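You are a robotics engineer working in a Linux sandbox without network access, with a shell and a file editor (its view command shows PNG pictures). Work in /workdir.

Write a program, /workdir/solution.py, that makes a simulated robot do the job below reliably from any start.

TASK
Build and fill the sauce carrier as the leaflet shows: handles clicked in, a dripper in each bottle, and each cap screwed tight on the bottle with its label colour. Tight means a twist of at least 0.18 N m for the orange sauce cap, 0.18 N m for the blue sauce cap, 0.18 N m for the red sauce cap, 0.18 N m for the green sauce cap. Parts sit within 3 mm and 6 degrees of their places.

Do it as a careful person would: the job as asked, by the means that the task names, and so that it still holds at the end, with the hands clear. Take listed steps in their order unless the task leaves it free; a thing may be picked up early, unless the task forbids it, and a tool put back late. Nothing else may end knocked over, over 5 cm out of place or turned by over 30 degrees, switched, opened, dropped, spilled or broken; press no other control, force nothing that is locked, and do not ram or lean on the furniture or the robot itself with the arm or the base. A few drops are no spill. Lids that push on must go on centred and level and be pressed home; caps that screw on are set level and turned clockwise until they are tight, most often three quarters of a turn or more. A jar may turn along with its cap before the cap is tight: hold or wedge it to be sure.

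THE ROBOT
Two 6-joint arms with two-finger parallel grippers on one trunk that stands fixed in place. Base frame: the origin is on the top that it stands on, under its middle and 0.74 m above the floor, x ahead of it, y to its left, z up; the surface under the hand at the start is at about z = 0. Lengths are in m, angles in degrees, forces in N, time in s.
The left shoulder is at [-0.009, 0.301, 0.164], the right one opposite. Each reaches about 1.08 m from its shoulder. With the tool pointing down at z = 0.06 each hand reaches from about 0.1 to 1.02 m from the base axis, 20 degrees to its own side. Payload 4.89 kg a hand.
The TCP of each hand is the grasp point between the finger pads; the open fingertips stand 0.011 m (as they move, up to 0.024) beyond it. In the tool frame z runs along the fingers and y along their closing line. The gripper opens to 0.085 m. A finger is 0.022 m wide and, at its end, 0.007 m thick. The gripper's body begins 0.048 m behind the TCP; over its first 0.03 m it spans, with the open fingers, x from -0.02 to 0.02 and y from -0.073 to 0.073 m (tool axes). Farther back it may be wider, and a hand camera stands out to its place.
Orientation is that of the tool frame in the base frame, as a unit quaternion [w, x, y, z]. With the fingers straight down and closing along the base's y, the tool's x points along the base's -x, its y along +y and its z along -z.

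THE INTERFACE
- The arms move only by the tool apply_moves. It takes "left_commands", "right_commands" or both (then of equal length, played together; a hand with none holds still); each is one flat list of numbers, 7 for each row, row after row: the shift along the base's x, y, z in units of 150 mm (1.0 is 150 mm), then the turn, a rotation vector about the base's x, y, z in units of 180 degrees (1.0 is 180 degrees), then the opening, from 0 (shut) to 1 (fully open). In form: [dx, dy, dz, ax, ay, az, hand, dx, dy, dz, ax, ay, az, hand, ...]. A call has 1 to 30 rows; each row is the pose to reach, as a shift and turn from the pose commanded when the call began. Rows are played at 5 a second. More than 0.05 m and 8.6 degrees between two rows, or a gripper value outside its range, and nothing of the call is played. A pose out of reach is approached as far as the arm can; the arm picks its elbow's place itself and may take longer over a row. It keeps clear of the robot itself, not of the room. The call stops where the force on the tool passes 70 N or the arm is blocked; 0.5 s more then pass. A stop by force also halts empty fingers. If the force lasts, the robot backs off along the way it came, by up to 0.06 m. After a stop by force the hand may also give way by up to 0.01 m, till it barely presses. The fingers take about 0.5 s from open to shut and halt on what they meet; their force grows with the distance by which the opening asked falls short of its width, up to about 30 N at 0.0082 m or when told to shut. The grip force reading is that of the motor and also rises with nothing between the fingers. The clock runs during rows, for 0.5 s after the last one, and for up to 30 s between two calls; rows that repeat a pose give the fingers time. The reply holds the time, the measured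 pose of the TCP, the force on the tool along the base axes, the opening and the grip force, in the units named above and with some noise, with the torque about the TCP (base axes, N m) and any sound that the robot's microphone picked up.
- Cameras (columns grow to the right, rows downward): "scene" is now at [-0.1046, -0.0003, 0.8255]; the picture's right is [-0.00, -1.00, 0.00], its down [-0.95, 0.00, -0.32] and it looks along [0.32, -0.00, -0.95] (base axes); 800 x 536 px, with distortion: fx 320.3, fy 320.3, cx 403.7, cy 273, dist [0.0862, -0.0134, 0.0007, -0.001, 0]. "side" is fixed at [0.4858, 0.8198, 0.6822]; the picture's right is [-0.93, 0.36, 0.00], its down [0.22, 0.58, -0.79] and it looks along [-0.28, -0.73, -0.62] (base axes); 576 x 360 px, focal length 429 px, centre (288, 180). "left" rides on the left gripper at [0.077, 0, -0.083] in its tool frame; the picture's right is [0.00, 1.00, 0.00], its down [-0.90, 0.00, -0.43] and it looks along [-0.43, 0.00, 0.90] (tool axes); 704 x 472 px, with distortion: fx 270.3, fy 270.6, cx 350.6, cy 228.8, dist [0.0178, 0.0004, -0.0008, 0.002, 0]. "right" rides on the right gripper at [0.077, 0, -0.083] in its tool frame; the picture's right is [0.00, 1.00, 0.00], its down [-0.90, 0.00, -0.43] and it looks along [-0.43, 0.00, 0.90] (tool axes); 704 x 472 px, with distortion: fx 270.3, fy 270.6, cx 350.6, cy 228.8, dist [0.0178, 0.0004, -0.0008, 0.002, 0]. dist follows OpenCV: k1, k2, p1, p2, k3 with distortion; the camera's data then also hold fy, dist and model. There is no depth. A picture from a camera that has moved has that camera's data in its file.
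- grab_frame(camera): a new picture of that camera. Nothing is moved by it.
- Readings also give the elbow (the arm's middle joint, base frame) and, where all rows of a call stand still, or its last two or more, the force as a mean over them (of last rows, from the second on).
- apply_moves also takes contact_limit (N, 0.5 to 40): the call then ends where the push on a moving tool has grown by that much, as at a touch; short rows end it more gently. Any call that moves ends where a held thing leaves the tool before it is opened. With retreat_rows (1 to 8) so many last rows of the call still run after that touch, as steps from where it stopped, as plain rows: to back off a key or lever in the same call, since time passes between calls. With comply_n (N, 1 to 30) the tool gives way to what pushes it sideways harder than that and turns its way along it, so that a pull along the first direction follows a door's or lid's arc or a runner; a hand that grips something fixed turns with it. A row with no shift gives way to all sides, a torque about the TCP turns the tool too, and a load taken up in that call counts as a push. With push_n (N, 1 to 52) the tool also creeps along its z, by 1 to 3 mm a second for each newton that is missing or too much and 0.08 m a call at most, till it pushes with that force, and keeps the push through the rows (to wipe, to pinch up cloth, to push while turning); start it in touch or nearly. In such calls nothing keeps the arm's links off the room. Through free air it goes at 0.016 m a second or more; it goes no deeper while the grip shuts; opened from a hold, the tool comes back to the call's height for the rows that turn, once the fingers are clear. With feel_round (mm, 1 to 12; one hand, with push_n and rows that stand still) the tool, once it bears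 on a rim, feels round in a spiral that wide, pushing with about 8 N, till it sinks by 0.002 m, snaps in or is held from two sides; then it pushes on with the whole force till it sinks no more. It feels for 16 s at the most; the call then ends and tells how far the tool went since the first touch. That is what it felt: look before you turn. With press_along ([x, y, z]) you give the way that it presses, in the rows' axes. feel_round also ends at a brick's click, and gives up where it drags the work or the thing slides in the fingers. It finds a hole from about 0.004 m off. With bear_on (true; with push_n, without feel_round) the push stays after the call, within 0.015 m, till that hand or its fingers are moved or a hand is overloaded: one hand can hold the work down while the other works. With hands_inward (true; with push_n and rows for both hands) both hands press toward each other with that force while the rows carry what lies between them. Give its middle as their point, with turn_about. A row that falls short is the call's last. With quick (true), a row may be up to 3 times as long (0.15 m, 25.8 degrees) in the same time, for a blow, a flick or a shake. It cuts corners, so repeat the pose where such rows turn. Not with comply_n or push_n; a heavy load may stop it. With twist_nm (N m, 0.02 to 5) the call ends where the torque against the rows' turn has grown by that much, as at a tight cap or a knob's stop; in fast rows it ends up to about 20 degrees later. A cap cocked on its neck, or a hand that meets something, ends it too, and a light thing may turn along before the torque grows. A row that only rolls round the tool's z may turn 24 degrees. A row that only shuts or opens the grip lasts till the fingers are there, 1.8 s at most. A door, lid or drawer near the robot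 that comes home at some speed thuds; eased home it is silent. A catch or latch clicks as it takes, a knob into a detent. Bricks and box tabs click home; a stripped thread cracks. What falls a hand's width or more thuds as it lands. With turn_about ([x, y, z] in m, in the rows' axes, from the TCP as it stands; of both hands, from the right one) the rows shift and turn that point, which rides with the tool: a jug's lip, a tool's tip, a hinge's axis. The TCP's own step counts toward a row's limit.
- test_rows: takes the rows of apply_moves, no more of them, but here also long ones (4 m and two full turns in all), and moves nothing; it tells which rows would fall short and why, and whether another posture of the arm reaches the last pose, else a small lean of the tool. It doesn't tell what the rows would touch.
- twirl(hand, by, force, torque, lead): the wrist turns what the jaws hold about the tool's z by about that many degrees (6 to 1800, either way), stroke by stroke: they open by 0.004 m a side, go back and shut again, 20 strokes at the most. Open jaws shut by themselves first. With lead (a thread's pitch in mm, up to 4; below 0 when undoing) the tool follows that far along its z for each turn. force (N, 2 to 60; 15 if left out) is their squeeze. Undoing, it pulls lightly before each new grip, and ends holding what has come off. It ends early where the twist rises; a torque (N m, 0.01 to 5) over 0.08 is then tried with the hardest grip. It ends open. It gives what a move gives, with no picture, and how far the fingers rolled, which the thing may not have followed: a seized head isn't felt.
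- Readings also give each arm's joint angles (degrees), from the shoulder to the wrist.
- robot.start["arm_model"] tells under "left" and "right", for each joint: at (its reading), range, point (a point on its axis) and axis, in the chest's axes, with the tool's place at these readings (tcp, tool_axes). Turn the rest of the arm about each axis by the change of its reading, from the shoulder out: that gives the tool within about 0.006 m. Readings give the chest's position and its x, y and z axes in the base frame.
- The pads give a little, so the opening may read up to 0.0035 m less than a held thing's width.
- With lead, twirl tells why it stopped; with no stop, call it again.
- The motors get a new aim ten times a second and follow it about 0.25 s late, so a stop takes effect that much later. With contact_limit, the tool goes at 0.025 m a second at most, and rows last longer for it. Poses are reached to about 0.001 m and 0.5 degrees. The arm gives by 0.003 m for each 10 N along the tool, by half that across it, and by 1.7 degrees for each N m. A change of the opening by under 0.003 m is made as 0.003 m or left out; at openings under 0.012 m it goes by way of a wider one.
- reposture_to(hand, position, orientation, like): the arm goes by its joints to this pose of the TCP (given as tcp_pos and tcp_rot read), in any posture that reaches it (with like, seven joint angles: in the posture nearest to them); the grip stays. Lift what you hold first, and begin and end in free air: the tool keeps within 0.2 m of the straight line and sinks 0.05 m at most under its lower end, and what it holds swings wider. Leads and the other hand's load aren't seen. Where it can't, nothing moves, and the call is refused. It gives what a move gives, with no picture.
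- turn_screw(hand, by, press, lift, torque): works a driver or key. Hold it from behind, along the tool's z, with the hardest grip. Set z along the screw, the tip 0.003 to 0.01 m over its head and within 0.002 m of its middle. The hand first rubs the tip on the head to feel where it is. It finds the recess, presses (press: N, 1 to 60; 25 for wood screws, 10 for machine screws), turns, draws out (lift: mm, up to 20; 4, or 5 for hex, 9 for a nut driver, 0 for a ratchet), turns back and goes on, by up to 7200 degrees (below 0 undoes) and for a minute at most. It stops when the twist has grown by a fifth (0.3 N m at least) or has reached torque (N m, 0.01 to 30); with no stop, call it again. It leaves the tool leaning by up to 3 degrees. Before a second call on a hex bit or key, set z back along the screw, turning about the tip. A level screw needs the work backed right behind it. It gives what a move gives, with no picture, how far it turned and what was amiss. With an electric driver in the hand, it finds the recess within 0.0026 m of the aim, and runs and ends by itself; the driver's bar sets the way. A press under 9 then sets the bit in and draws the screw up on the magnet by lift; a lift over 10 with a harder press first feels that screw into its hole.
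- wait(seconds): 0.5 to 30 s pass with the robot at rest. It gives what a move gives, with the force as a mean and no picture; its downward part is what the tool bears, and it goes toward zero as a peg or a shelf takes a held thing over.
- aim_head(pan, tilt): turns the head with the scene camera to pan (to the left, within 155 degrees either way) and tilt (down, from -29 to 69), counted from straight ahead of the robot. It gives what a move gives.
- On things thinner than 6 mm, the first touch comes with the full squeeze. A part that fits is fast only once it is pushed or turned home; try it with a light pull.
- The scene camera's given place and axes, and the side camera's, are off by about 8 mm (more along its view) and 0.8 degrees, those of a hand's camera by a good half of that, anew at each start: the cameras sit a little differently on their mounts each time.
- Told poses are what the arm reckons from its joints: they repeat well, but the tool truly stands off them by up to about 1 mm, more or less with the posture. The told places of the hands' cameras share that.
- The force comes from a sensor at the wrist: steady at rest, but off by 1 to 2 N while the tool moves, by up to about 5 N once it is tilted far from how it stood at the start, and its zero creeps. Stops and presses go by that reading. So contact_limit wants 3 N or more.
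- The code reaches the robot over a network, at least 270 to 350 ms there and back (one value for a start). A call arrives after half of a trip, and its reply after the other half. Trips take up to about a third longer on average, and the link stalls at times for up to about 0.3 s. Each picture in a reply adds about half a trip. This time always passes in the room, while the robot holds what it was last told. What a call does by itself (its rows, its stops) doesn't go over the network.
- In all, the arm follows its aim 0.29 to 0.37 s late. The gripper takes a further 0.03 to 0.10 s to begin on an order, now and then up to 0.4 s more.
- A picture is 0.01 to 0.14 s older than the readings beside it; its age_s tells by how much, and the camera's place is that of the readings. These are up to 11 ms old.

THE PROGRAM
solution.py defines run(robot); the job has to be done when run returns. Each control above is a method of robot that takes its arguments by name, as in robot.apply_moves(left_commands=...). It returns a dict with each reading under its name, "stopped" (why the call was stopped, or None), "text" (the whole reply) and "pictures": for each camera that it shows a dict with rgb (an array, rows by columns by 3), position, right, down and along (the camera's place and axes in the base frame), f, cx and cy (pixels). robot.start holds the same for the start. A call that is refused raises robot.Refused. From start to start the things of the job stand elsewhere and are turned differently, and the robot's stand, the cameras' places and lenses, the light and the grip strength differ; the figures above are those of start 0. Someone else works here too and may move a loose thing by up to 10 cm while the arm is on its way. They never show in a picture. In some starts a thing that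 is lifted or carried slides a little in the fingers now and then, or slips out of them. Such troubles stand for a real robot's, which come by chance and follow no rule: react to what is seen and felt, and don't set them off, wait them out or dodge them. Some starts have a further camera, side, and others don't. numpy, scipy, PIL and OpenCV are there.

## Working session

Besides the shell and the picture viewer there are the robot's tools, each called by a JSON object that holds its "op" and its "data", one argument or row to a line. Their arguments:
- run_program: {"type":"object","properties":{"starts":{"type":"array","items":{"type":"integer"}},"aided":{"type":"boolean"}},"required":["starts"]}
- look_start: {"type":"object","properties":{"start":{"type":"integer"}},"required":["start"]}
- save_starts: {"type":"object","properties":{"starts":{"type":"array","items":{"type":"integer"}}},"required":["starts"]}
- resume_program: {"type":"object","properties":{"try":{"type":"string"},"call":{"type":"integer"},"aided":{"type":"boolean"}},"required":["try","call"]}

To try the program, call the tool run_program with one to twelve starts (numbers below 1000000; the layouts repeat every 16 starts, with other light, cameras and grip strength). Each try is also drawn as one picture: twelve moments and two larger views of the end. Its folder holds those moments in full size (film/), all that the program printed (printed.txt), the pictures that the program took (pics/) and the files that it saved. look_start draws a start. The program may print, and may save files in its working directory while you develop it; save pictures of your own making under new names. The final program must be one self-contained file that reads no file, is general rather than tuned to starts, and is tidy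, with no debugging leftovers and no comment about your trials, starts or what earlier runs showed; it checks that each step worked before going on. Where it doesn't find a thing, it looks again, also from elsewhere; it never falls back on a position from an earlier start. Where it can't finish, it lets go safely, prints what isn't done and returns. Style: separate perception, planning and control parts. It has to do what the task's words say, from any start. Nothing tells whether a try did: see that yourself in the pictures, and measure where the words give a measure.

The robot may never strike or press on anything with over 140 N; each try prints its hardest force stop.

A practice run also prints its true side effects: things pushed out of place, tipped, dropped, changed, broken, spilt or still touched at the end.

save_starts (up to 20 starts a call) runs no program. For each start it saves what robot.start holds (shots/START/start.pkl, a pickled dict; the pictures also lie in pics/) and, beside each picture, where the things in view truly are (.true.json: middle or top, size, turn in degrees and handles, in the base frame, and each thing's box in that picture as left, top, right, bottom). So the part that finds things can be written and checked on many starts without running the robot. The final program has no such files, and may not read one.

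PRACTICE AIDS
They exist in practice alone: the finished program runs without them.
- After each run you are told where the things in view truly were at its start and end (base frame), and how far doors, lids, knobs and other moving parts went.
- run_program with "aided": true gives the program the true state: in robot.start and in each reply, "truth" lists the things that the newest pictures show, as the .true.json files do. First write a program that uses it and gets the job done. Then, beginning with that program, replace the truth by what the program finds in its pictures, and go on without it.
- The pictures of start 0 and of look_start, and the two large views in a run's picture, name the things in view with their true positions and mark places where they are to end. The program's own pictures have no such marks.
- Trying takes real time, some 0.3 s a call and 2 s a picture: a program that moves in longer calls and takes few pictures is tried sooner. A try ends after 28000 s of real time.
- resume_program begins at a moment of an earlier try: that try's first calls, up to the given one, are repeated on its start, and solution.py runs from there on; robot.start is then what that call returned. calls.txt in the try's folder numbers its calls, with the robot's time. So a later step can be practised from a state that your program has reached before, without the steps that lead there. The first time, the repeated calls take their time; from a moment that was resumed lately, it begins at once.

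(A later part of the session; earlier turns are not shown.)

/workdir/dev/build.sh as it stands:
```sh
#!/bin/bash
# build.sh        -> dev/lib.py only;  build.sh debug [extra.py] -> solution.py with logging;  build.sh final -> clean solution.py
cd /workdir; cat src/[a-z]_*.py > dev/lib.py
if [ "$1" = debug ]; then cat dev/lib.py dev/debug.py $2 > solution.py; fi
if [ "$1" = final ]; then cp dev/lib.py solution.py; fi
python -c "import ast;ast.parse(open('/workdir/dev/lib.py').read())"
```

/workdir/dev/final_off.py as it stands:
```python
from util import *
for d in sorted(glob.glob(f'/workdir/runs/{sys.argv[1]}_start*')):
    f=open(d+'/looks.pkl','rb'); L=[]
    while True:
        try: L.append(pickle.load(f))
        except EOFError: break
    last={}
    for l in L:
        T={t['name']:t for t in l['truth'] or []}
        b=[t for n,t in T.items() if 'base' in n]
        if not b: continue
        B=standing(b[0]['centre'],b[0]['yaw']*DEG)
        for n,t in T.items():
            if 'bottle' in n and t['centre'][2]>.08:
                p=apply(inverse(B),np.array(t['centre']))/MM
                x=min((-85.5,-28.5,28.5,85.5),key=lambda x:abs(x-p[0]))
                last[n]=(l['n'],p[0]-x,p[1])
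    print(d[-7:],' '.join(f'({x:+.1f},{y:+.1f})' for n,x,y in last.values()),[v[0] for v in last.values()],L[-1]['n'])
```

```bash
cd /workdir && cat src/g_plans.py; sleep 60; cat /tmp/tp_a.txt | cut -c1-200 | tail -70
```

```text
# ======================================================================================
# Planning: the steps, and which hand does them how
# ======================================================================================

STAND_OFF = 0.07
LIFT = 0.06
HOVER = 0.022
FINGER_PLAY = 0.014
CAP_GRIP = 0.006


@dataclass(frozen=True)
class Seat:
    """Where the leaflet puts a part in the base's frame (mm, degrees).

    The part slides in by `depth`. Once it is within `slack` of its place, it is past all edges.
    """
    kind: Kind
    place: tuple
    depth: float
    slack: float
    yaw: float = 0.0
    sauce: str = ""

    def __str__(self):
        return f"{self.sauce} {self.kind.name}".strip()

    def pose_on(self, base_pose):
        return base_pose @ standing(np.array(self.place) * MM, self.yaw * DEG)

    def takes(self, thing):
        return thing.kind is self.kind and thing.state == LOOSE and thing.sauce in ("", self.sauce)


CELLS = tuple(zip(SAUCES, (-85.5, -28.5, 28.5, 85.5)))
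LEAFLET_STEPS = ([Seat(SLAT, (0, y, 12), 60, 12) for y in (-30.65, 30.65)],
                 [Seat(DIVIDER, (x, 0, 12), 55, 14, yaw=90) for x in (0, -57, 57)],
                 [Seat(BOTTLE, (x, 0, 12), 60, 14, sauce=sauce) for sauce, x in CELLS],
                 [Seat(DRIPPER, (x, 0, 145), 9, 3, sauce=sauce) for sauce, x in CELLS],
                 [Seat(CAP, (x, 0, 146), 21, 5, sauce=sauce) for sauce, x in CELLS],
                 [Seat(HANDLE, (x, 0, 53), 19, 8) for x in (-128.4, 128.4)])
SEATS = [seat for step in LEAFLET_STEPS for seat in step]


@lru_cache(maxsize=None)
def grips_of(kind):
    """The pinch of each grip, and the tool's poses in the part's frame by grip and spin."""
    pinches, grips = [], []
    for pinch in kind.pinches:
        frame = shift(np.array(pinch.point) * MM) @ turn(np.array(pinch.turned) * DEG) @ TOOL_DOWN
        for lean in sorted({sign * lean for lean in pinch.leans for sign in (1, -1)}):
            grip = frame @ turn(Y * lean * DEG) @ shift(Z * (pinch.bite * MM - fingertip(pinch.width * MM)))
            pinches.append(pinch)
            grips.append(turn(np.outer(kind.spins, Z * DEG)) @ grip)
    return pinches, np.array(grips)


@dataclass
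class Transfer:
    """One hand takes a part by `grip` and sets it down at `goal @ spin`."""
    side: str
    pinch: Pinch
    grip: np.ndarray
    goal: np.ndarray
    spin: np.ndarray
    cost: float


class Planner:
    """Chooses hands, grips, viewpoints and ways.

    `posture_of(side)` tells where an arm is now. It shuns the postures in which an arm was `hindered`.
    """

    def __init__(self, scene, linkages, posture_of):
        self.scene, self.linkages, self.posture_of = scene, linkages, posture_of
        self.hindered = {side: [] for side in SIDES}

    def room(self, side, other_parked=True):
        """The room for one arm, with the other arm parked or where it is now."""
        other = OTHER[side]
        posture = (self.parking(other) if other_parked else self.posture_of(other))[None]
        hand = apply(self.linkages[other].poses(posture)[0], HAND_CAPSULES[:, :6].reshape(-1, 3))
        slim_pole = CAMERA_POLE - np.r_[np.zeros(6), Room.robot_berth / 2]
        capsules = np.r_[slim_pole, self.linkages[other].capsules(posture)[0],
                         np.c_[hand.reshape(-1, 6), HAND_CAPSULES[:, 6]]]
        room = Room(self.linkages[side], self.obstacles(), capsules)
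        for leaflet in self.scene.all_of(LEAFLET):
            room.strip, room.wall = leaflet.middle[1] + np.array([-0.8, 0.8]), leaflet.corners[:, 0].max() + 0.03
        return room

    def obstacles(self, *without):
        return [thing for thing in self.scene.things if thing.state != HELD and thing not in without]

    def from_shoulders(self, points):
        return np.min([length(points[..., :2] - linkage.shoulder[:2]) for linkage in self.linkages.values()], axis=0)

    def in_order(self, seats, base):
        """The seats, with those last whose parts would stand in the way of a shoulder's housing."""
        return sorted(seats, key=lambda seat: self.from_shoulders(seat.pose_on(base.pose)[:3, 3])
                      < Linkage.HOUSING_SWEEP + 0.035)

    def free_headings(self, side):
        return Room(self.linkages[side], self.obstacles(), CAMERA_POLE).free_headings(self.posture_of(side))

    def parking(self, side):
        """The posture in which an arm is least in the other's way."""
        heading = np.clip(self.linkages[side].outward * 150 * DEG, *self.free_headings(side))
        return np.array([heading, 0.36, CRUISE, 0, 0, 0])

    def station_costs(self, side, poses, lines):
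        """The cost of working at each tool pose, and the postures there; infinite where it can't.

        Each of the `lines` is (things, opening, function): the function gives poses that the
        tool must be able to pass too.
        """
        linkage, (low, high) = self.linkages[side], self.free_headings(side)
        postures, gaps = linkage.postures(poses), np.full(len(poses), 0.012)
        room = self.room(side)
        for room.things, opening, passes in lines:
            for share in 0, 1, 0.3, 0.6:
                alive = gaps > MM
                if alive.any():
                    passed = linkage.postures(passes(poses[alive], share))
                    same_turn = np.abs(passed - postures[alive]).max(axis=1) < 1
                    usable = same_turn & (low <= passed[:, 0]) & (passed[:, 0] <= high)
                    gaps[alive] = np.minimum(gaps[alive], room.clearance(passed, opening)) * usable
        tilts = np.arccos(np.clip(-poses[:, 2, 2], -1, 1))
        risks = sum(np.exp(-length((postures - other) * TRAVEL_WEIGHTS) / 0.5) for other in self.hindered[side])
        return np.where(gaps > MM, 1.5 * tilts + 30 * (0.012 - gaps) + risks, np.inf), postures

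    def holds(self, side, kind, pose, rise, things, fitting):
        """The costs and postures, by grip and spin, of holding a part at this pose."""
        pinches, grips = grips_of(kind)
        costs, postures = np.full(grips.shape[:2], np.inf), np.zeros(grips.shape[:2] + (6,))
        for rank, pinch in list(enumerate(kind.pinches))[not is_upright(pose):1 if fitting else None]:
            chosen = np.array([[other is pinch] for other in pinches]) & (np.abs((pose @ grips)[..., 2, 1]) < 0.22)
            if chosen.any():
                costs[chosen], postures[chosen] = self.station_costs(side, pose @ grips[chosen], [
                    (things + [Thing(kind, pose)], min(pinch.width * MM + FINGER_PLAY, FULLY_OPEN),
                     lambda poses, share: backed_off(poses, share * STAND_OFF)),
                    (things, pinch.width * MM, lambda poses, share: raised(poses, share * rise))])
                costs[chosen] += 0.3 * rank
        return costs, postures

    def _best_transfer(self, kind, picks, places, goal):
        pinches, grips = grips_of(kind)
        options = []
        for side in picks.keys() & places.keys():
            (pick_costs, starts), (place_costs, ends) = picks[side], places[side]
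            travel = (length((starts - self.posture_of(side)) * TRAVEL_WEIGHTS)[:, :, None]
                      + length((starts[:, :, None] - ends[:, None]) * TRAVEL_WEIGHTS))
            costs = pick_costs[:, :, None] + 1.2 * place_costs[:, None] + 0.12 * travel
            grip, first, last = np.unravel_index(np.argmin(costs), costs.shape)
            options.append(Transfer(side, pinches[grip], grips[grip, first], goal,
                                    grips[grip, last] @ inverse(grips[grip, first]), costs.min()))
        return min((option for option in options if option.cost < np.inf), key=lambda o: o.cost, default=None)

    def _able_hands(self, kind, pose, rise, things, fitting=False):
        holds = {side: self.holds(side, kind, pose, rise, things, fitting) for side in SIDES}
        return {side: hold for side, hold in holds.items() if hold[0].min() < np.inf}

    def transfer(self, thing, goal, rise):
        """How to bring a part to its goal, or to a spot from where that can be done; else None.

        On that spot it may have to be set down in each of its rests in turn, till it stands upright.
        """
        kind, things = thing.kind, self.obstacles(thing)
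        picks = self._able_hands(kind, thing.pose, LIFT, things)
        places = self._able_hands(kind, goal, rise, things, fitting=True) if picks else {}
        direct = self._best_transfer(kind, picks, places, goal)
        if direct or not places:
            return direct
        onward = [(spot, [places]) for spot in self.free_spots(kind, things, (thing.middle + goal[:3, 3]) / 2)]
        for rest in kind.resting_poses:
            for spot, ends in onward:
                stops = []
                for pose in self.roomy_poses(kind, things, spot, rest) if ends else ():
                    stop = self._able_hands(kind, pose, LIFT, things)
                    if any(self._best_transfer(kind, stop, end, None) for end in ends):
                        first_leg = self._best_transfer(kind, picks, stop, pose)
                        if first_leg:
                            return first_leg
                        stops.append(stop)
                ends[:] = stops
        return None

    def roomy_poses(self, kind, things, spot, rest):
        """The poses in which a part can be put on a spot in this rest, with some room all round."""
        robot = np.vstack([CAMERA_POLE] + [np.r_[linkage.shoulder * [1, 1, 0], linkage.shoulder, 0.075]
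                                           for linkage in self.linkages.values()])
        for yaw in np.arange(1 if kind.is_round and is_upright(rest) else 8) * 45 * DEG:
            pose = standing(spot, yaw) @ rest
            points = apply(pose, kind.shape.surface[::3])
            probes = points * [1, 1, 0] + (spot[2] + 5 * MM) * Z + np.resize(0.012 * circle(7), points.shape)
            if (capsule_gaps(np.c_[probes, 0 * probes[:, 0]][None], robot)[0] > BERTH
                    and all(thing.distance(probes).min() > 4 * MM for thing in things)
                    and (points[:, 2].max() < 0.08 or self.from_shoulders(spot) > Linkage.HOUSING_SWEEP + 0.035)):
                yield pose

    def free_spots(self, kind, things, near):
        """Some spots on the bare table or a tray with room to stand a part, the nearest first."""
        sides = [linkage.shoulder[1] for linkage in self.linkages.values()]
        spots = grid(np.arange(0.05, 0.46, 0.05), np.arange(min(sides), max(sides), 0.05), [0])
        spots[:, 2] = self.scene.floor_at(spots)
        for middle, radius in self.scene.haunts(*self.scene.missing(*PARTS)):
            spots = spots[length(spots - middle) > radius]
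        free = (spot for spot in spots[np.argsort(length(spots - near))]
                if list(self.roomy_poses(kind, things, spot, kind.resting_poses[0])))
        return itertools.islice(free, 30)

    def turning(self, top):
        """The hand and the range of postures for turning a cap with its top at this point, or None."""
        options = []
        for side, linkage in self.linkages.items():
            postures = np.repeat(linkage.postures((shift(top + CAP_GRIP * Z) @ TOOL_DOWN)[None]), 35, axis=0)
            postures[:, 5] = np.linspace(165, -165, 35) * DEG
            costs, _ = self.station_costs(side, linkage.poses(postures), [
                (self.obstacles(), CAP_WIDTH + FINGER_PLAY, lambda poses, share: backed_off(poses, share * STAND_OFF))])
            for able, run in itertools.groupby(zip(costs < np.inf, postures), key=lambda pair: pair[0]):
                run = np.array([posture for _, posture in run])
                if able and len(run) > 9:
                    travel = length((run[0] - self.posture_of(side)) * TRAVEL_WEIGHTS)
                    options.append((travel - 0.1 * len(run), side, run))
        return min(options, key=lambda option: option[0])[1:] if options else None

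    def pressing(self, part):
        """The hand and tool pose for pressing on a part's top with shut fingers, or None."""
        top = part.pose @ shift(part.kind.shape.bounds.high * Z)
        poses = np.array([top @ turn(Z * spin) @ TOOL_DOWN @ turn(Y * lean) @ shift(-fingertip(0) * Z)
                          for spin, lean in grid((0, 90, 180, 270), (0, 12, -12)) * DEG])
        lines = [(self.obstacles(part), 0, lambda poses, share: backed_off(poses, share * STAND_OFF))]
        options = [(cost + 0.12 * length((posture - self.posture_of(side)) * TRAVEL_WEIGHTS), side, pose)
                   for side in SIDES for cost, posture, pose in zip(*self.station_costs(side, poses, lines), poses)]
        cost, side, pose = min(options, key=lambda option: option[0])
        return (side, pose) if cost < np.inf else None

    def can_finish_on(self, base_pose):
        """Whether the caps and handles, which need the most room, can be fitted with the base about here."""
        return all(self._with_filled_base(shift(error) @ base_pose).can_finish() for error in circle(3) * 5 * MM)

    def _with_filled_base(self, base_pose):
        """A planner for the time when the bottles stand in the base, and both arms face it."""
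        scene = Scene()
        scene.things = [thing for thing in self.scene.sure_of(LEAFLET, HANDLE, *TRAYS) if thing.state == LOOSE]
        scene.things += [Thing(BASE, base_pose)]
        scene.things += [Thing(seat.kind, seat.pose_on(base_pose)) for seat in SEATS if seat.kind in (BOTTLE, CAP)]
        return Planner(scene, self.linkages, lambda side: self.linkages[side].postures((base_pose @ TOOL_DOWN)[None])[0])

    def can_finish(self):
        seats, base = LEAFLET_STEPS[-1], self.scene.all_of(BASE)[0]
        return (all(self.turning(cap.top) for cap in self.scene.all_of(CAP))
                and all(self.transfer(handle, seat.pose_on(base.pose), seat.depth * MM + HOVER)
                        for handle in self.scene.all_of(HANDLE) for seat in seats))

    def base_shift(self, base):
        """The smallest slide of the base that brings all its seats within reach, or None."""
        things = [thing for thing in self.obstacles(base) if thing.state == LOOSE]
        offsets = np.vstack([0 * Z] + [circle(12) * radius * MM for radius in (15, 30, 46, 70, 95)])
        steps = np.array([np.r_[offset, angle * DEG * Z] for offset in offsets for angle in range(-56, 57, 14)])
        picks = self._able_hands(BASE, base.pose, 0, self.obstacles(base))
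        sizes = (length(steps[:, :3]) / 0.05) ** 4 + (steps[:, 5] / (30 * DEG)) ** 4
        for step in steps[np.argsort(sizes)] if picks else ():
            way = np.array([nudged(base.pose, step * share) for share in (1, 0.7, 0.4)])
            swept = apply(way, BASE.shape.points[::5])
            if all(thing.distance(swept).min() > 6 * MM for thing in things) and self.can_finish_on(way[0]):
                slide = self._best_transfer(BASE, picks, self._able_hands(BASE, way[0], 0, things), way[0])
                if slide and slide.spin[0, 0] > 0:
                    return slide
        return None

    def viewpoints(self, target, nearest, earlier_eyes):
        """The (side, posture) pairs for a look at the target, the best first."""
        poses = np.array([standing(target, yaw) @ turn(Y * tilt) @ backed_off(TOOL_DOWN, distance) for
                          yaw, tilt, distance in grid(np.arange(12) * 30 * DEG, np.arange(-2, 3) * 18 * DEG,
                                                      nearest + np.array([0, 0.08, 0.15]))])
        poses = poses[poses[:, 2, 3] > 0.92 * nearest]
        eyes = (poses @ NOMINAL_MOUNT)[:, :3, 3]
        spots = target + np.r_[0.02 * circle(3), 0.09 * circle(5)]
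        rays = np.linspace(eyes[:, None], spots, 12)[2:-1].transpose(1, 2, 0, 3)
        rays = np.concatenate([rays, 0 * rays[..., :1]], axis=-1)
        novelty = sum(np.exp(-(length(eyes - eye) / 0.09) ** 2) for eye in earlier_eyes)
        options = []
        for side in SIDES:
            room = self.room(side)
            costs, postures = self.station_costs(side, poses, [(room.things, FULLY_OPEN, lambda poses, _: poses)])
            own = self.linkages[side].capsules(postures)[:, :Linkage.ELBOW]
            hidden = np.mean([np.min([capsule_gaps(ray, own), capsule_gaps(ray, room.capsules),
                                      room.gaps_to_things(ray)], axis=0) < 0.005
                              for ray in rays.swapaxes(0, 1)], axis=0)
            costs = (0.3 * costs + 2 * hidden + novelty + 3 * length(eyes - target)
                     + 0.4 * length((postures - self.posture_of(side)) * TRAVEL_WEIGHTS))
            options += [(cost, side, posture) for cost, posture in zip(costs, postures) if cost < np.inf]
        return [option[1:] for option in sorted(options, key=lambda option: option[0])]

    def next_target(self, kinds, looks):
        """The spot where missing things most likely are, given the (view, target) looks so far."""
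        spots = grid(np.arange(-0.15, 0.5, 0.04), np.arange(-0.6, 1.1, 0.04), [0.02])
        known = self.scene.all_of(*FIXTURES)
        anchors = [thing.middle for thing in known] or [np.array([0.3, 0.2, 0])]
        odds = np.exp(-cdist(spots, anchors).min(axis=1) / 0.3)
        sweep = 0.25
        if set(kinds) & set(FIXTURES):
            sweep = 0.14
            odds *= np.exp(-((spots[:, 0] - 0.38) / 0.2) ** 2)
            for thing in self.scene.sure_of(*FIXTURES):
                odds *= np.clip(thing.distance(spots) / 0.12, 0.02, 1)
        for middle, radius in self.scene.haunts(*kinds):
            odds += 20 * np.exp(-(length(spots - middle) / (radius + 0.05)) ** 2)
        for view, target in looks:
            apart = length(spots - target)
            odds *= 1 - 0.9 * view.shows(spots) * np.exp(-(apart / sweep) ** 4)
            odds *= 1 - 0.6 * np.exp(-(apart / 0.08) ** 2)
        return spots[np.argmax(odds)]
```

```bash
cd /workdir/dev && python final_off.py 025 2>&1 | cut -c1-200 | tail -20
```

```text
start33 (-0.6,-0.1) (-0.8,+0.2) (-2.6,-0.8) [218, 218, 218] 218
start35 (+0.3,-0.1) (-0.4,-0.9) (+1.1,+1.0) [311, 311, 311] 311
start37 (+0.6,+0.6) (+0.3,+1.0) (+1.6,-0.2) (-0.6,-0.6) [688, 688, 688, 688] 688
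start39 (+0.5,+0.5) (+1.5,-0.5) (+0.5,-1.5) (+0.5,-0.5) [647, 647, 647, 647] 647
start42 (-1.2,+1.4) (-0.6,+1.1) (-0.6,-0.5) (-1.3,-0.2) [831, 831, 831, 831] 831
start43  [] 278
start45 (+0.7,+0.2) (+0.3,-0.2) (-0.3,+0.2) (-0.4,-1.2) [697, 697, 697, 697] 697
start46 (-0.5,-0.4) (+0.3,+0.0) (+0.7,-0.4) (-0.4,+0.8) [692, 692, 692, 692] 692
start48  [] 160
start54 (+0.7,+0.4) (+0.4,-1.2) (-0.0,+0.3) (+1.1,+0.2) [805, 805, 805, 805] 805
start56 (-1.0,+0.4) [543] 543
start57 (+0.4,-0.0) (+1.6,+0.9) [249, 249] 249
```

```bash
cd /workdir && cat dev/x_topple.py dev/resume.sh; cat /tmp/tp_a.txt | cut -c1-200 | tail -70; ps aux | grep t_plan | head -3
```

```text
# ---- development only: topple one bottle at its first lift ----
_pick = Bench.pick_up; _rng = np.random.default_rng(); _TOP = [int(_rng.integers(3))]
def _pick2(self, part, transfer):
    if part.kind is BOTTLE and is_upright(part.pose):
        _TOP[0] -= 1
        if _TOP[0] == -1:
            hand, pose_in_tool = self.hands[transfer.side], self.grasp(part, transfer)
            p0 = hand.pose; hand.glide(raised(p0, 0.035))
            a = _rng.uniform(0, 2 * np.pi); c = shift(part.pose[:3, 3] + 0.095 * Z)
            print('INJECT topple', part.sauce, 'toward', round(a / DEG - 90))
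            hand.glide(c @ turn(25 * DEG * np.array([np.cos(a), np.sin(a), 0])) @ inverse(c) @ hand.pose)
            hand.set_opening(0.05); hand.set_opening(0.05); hand.glide(raised(p0, LIFT))
            self.origin = part.pose, part.carrier
            hand.hold(part, pose_in_tool); hand.set_opening(0)
    return _pick(self, part, transfer)
Bench.pick_up = _pick2
#!/bin/bash
# resume.sh RUN_startS N [extra.py]: build solution.py that restores the state stored at look N
cd /workdir; python - "$1" "$2" <<'P'
import pickle,sys
f=open(f'/workdir/runs/{sys.argv[1]}/looks.pkl','rb')
while True:
    l=pickle.load(f)
    if l['n']==int(sys.argv[2]): break
l.pop('truth'); l.pop('frame')
open('/tmp/_res.py','w').write(f"_RESUME = _pk.loads({pickle.dumps(l)!r})\n")
P
cat $3 /dev/null >> /tmp/_res.py; dev/build.sh debug /tmp/_res.py
start 0 can finish False 0.9 ('left', array([  0.,   0.,   0.,   0.,   0., -14.])) 18.9
   sl:L(12) sl:L(12) di:L(12) di:L(12) di:L(12) obo:R(12) bbo:R(12) rbo:R60>RELAY[ 0.1  -0.12](32) rbo:R(22) gbo:R(12) odr:R(12) bdr:R(22) rdr:R(22) gdr:R(12) oca:R(12) bca:L(22) rca:L(22) gca:L(12) h
start 2 can finish True 3.0 
   sl:L(22) sl:L(12) di:L(12) di:L(12) di:L(12) obo:L(12) bbo:L(12) rbo:L90>RELAY[0.08 0.13](21) rbo:L45>RELAY[0.25 0.13](21) rbo:L(22) gbo:L(12) odr:L(22) bdr:L(22) rdr:R>RELAY[0.3  0.38](21) rdr:L(2
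start 4 can finish False 0.8 ('left', array([ 14.49,  -3.88,   0.  ,   0.  ,   0.  , -14.  ])) 31.8
   sl:L(12) sl:L(12) di:L(12) di:L(12) di:L(12) obo:R(12) bbo:R(12) rbo:R60>RELAY[ 0.25 -0.12](22) rbo:R(22) gbo:R(13) odr:R(22) bdr:R(12) rdr:R(12) !!NO PLAN ['green dripper'] oca:R(12) bca:R45(12) r
agent    11544  0.0  0.0   4320  2672 ?        S    23:44   0:00 grep t_plan
```

```bash
cd /workdir && dev/build.sh debug dev/x_topple.py
```

```text
(no output)
```

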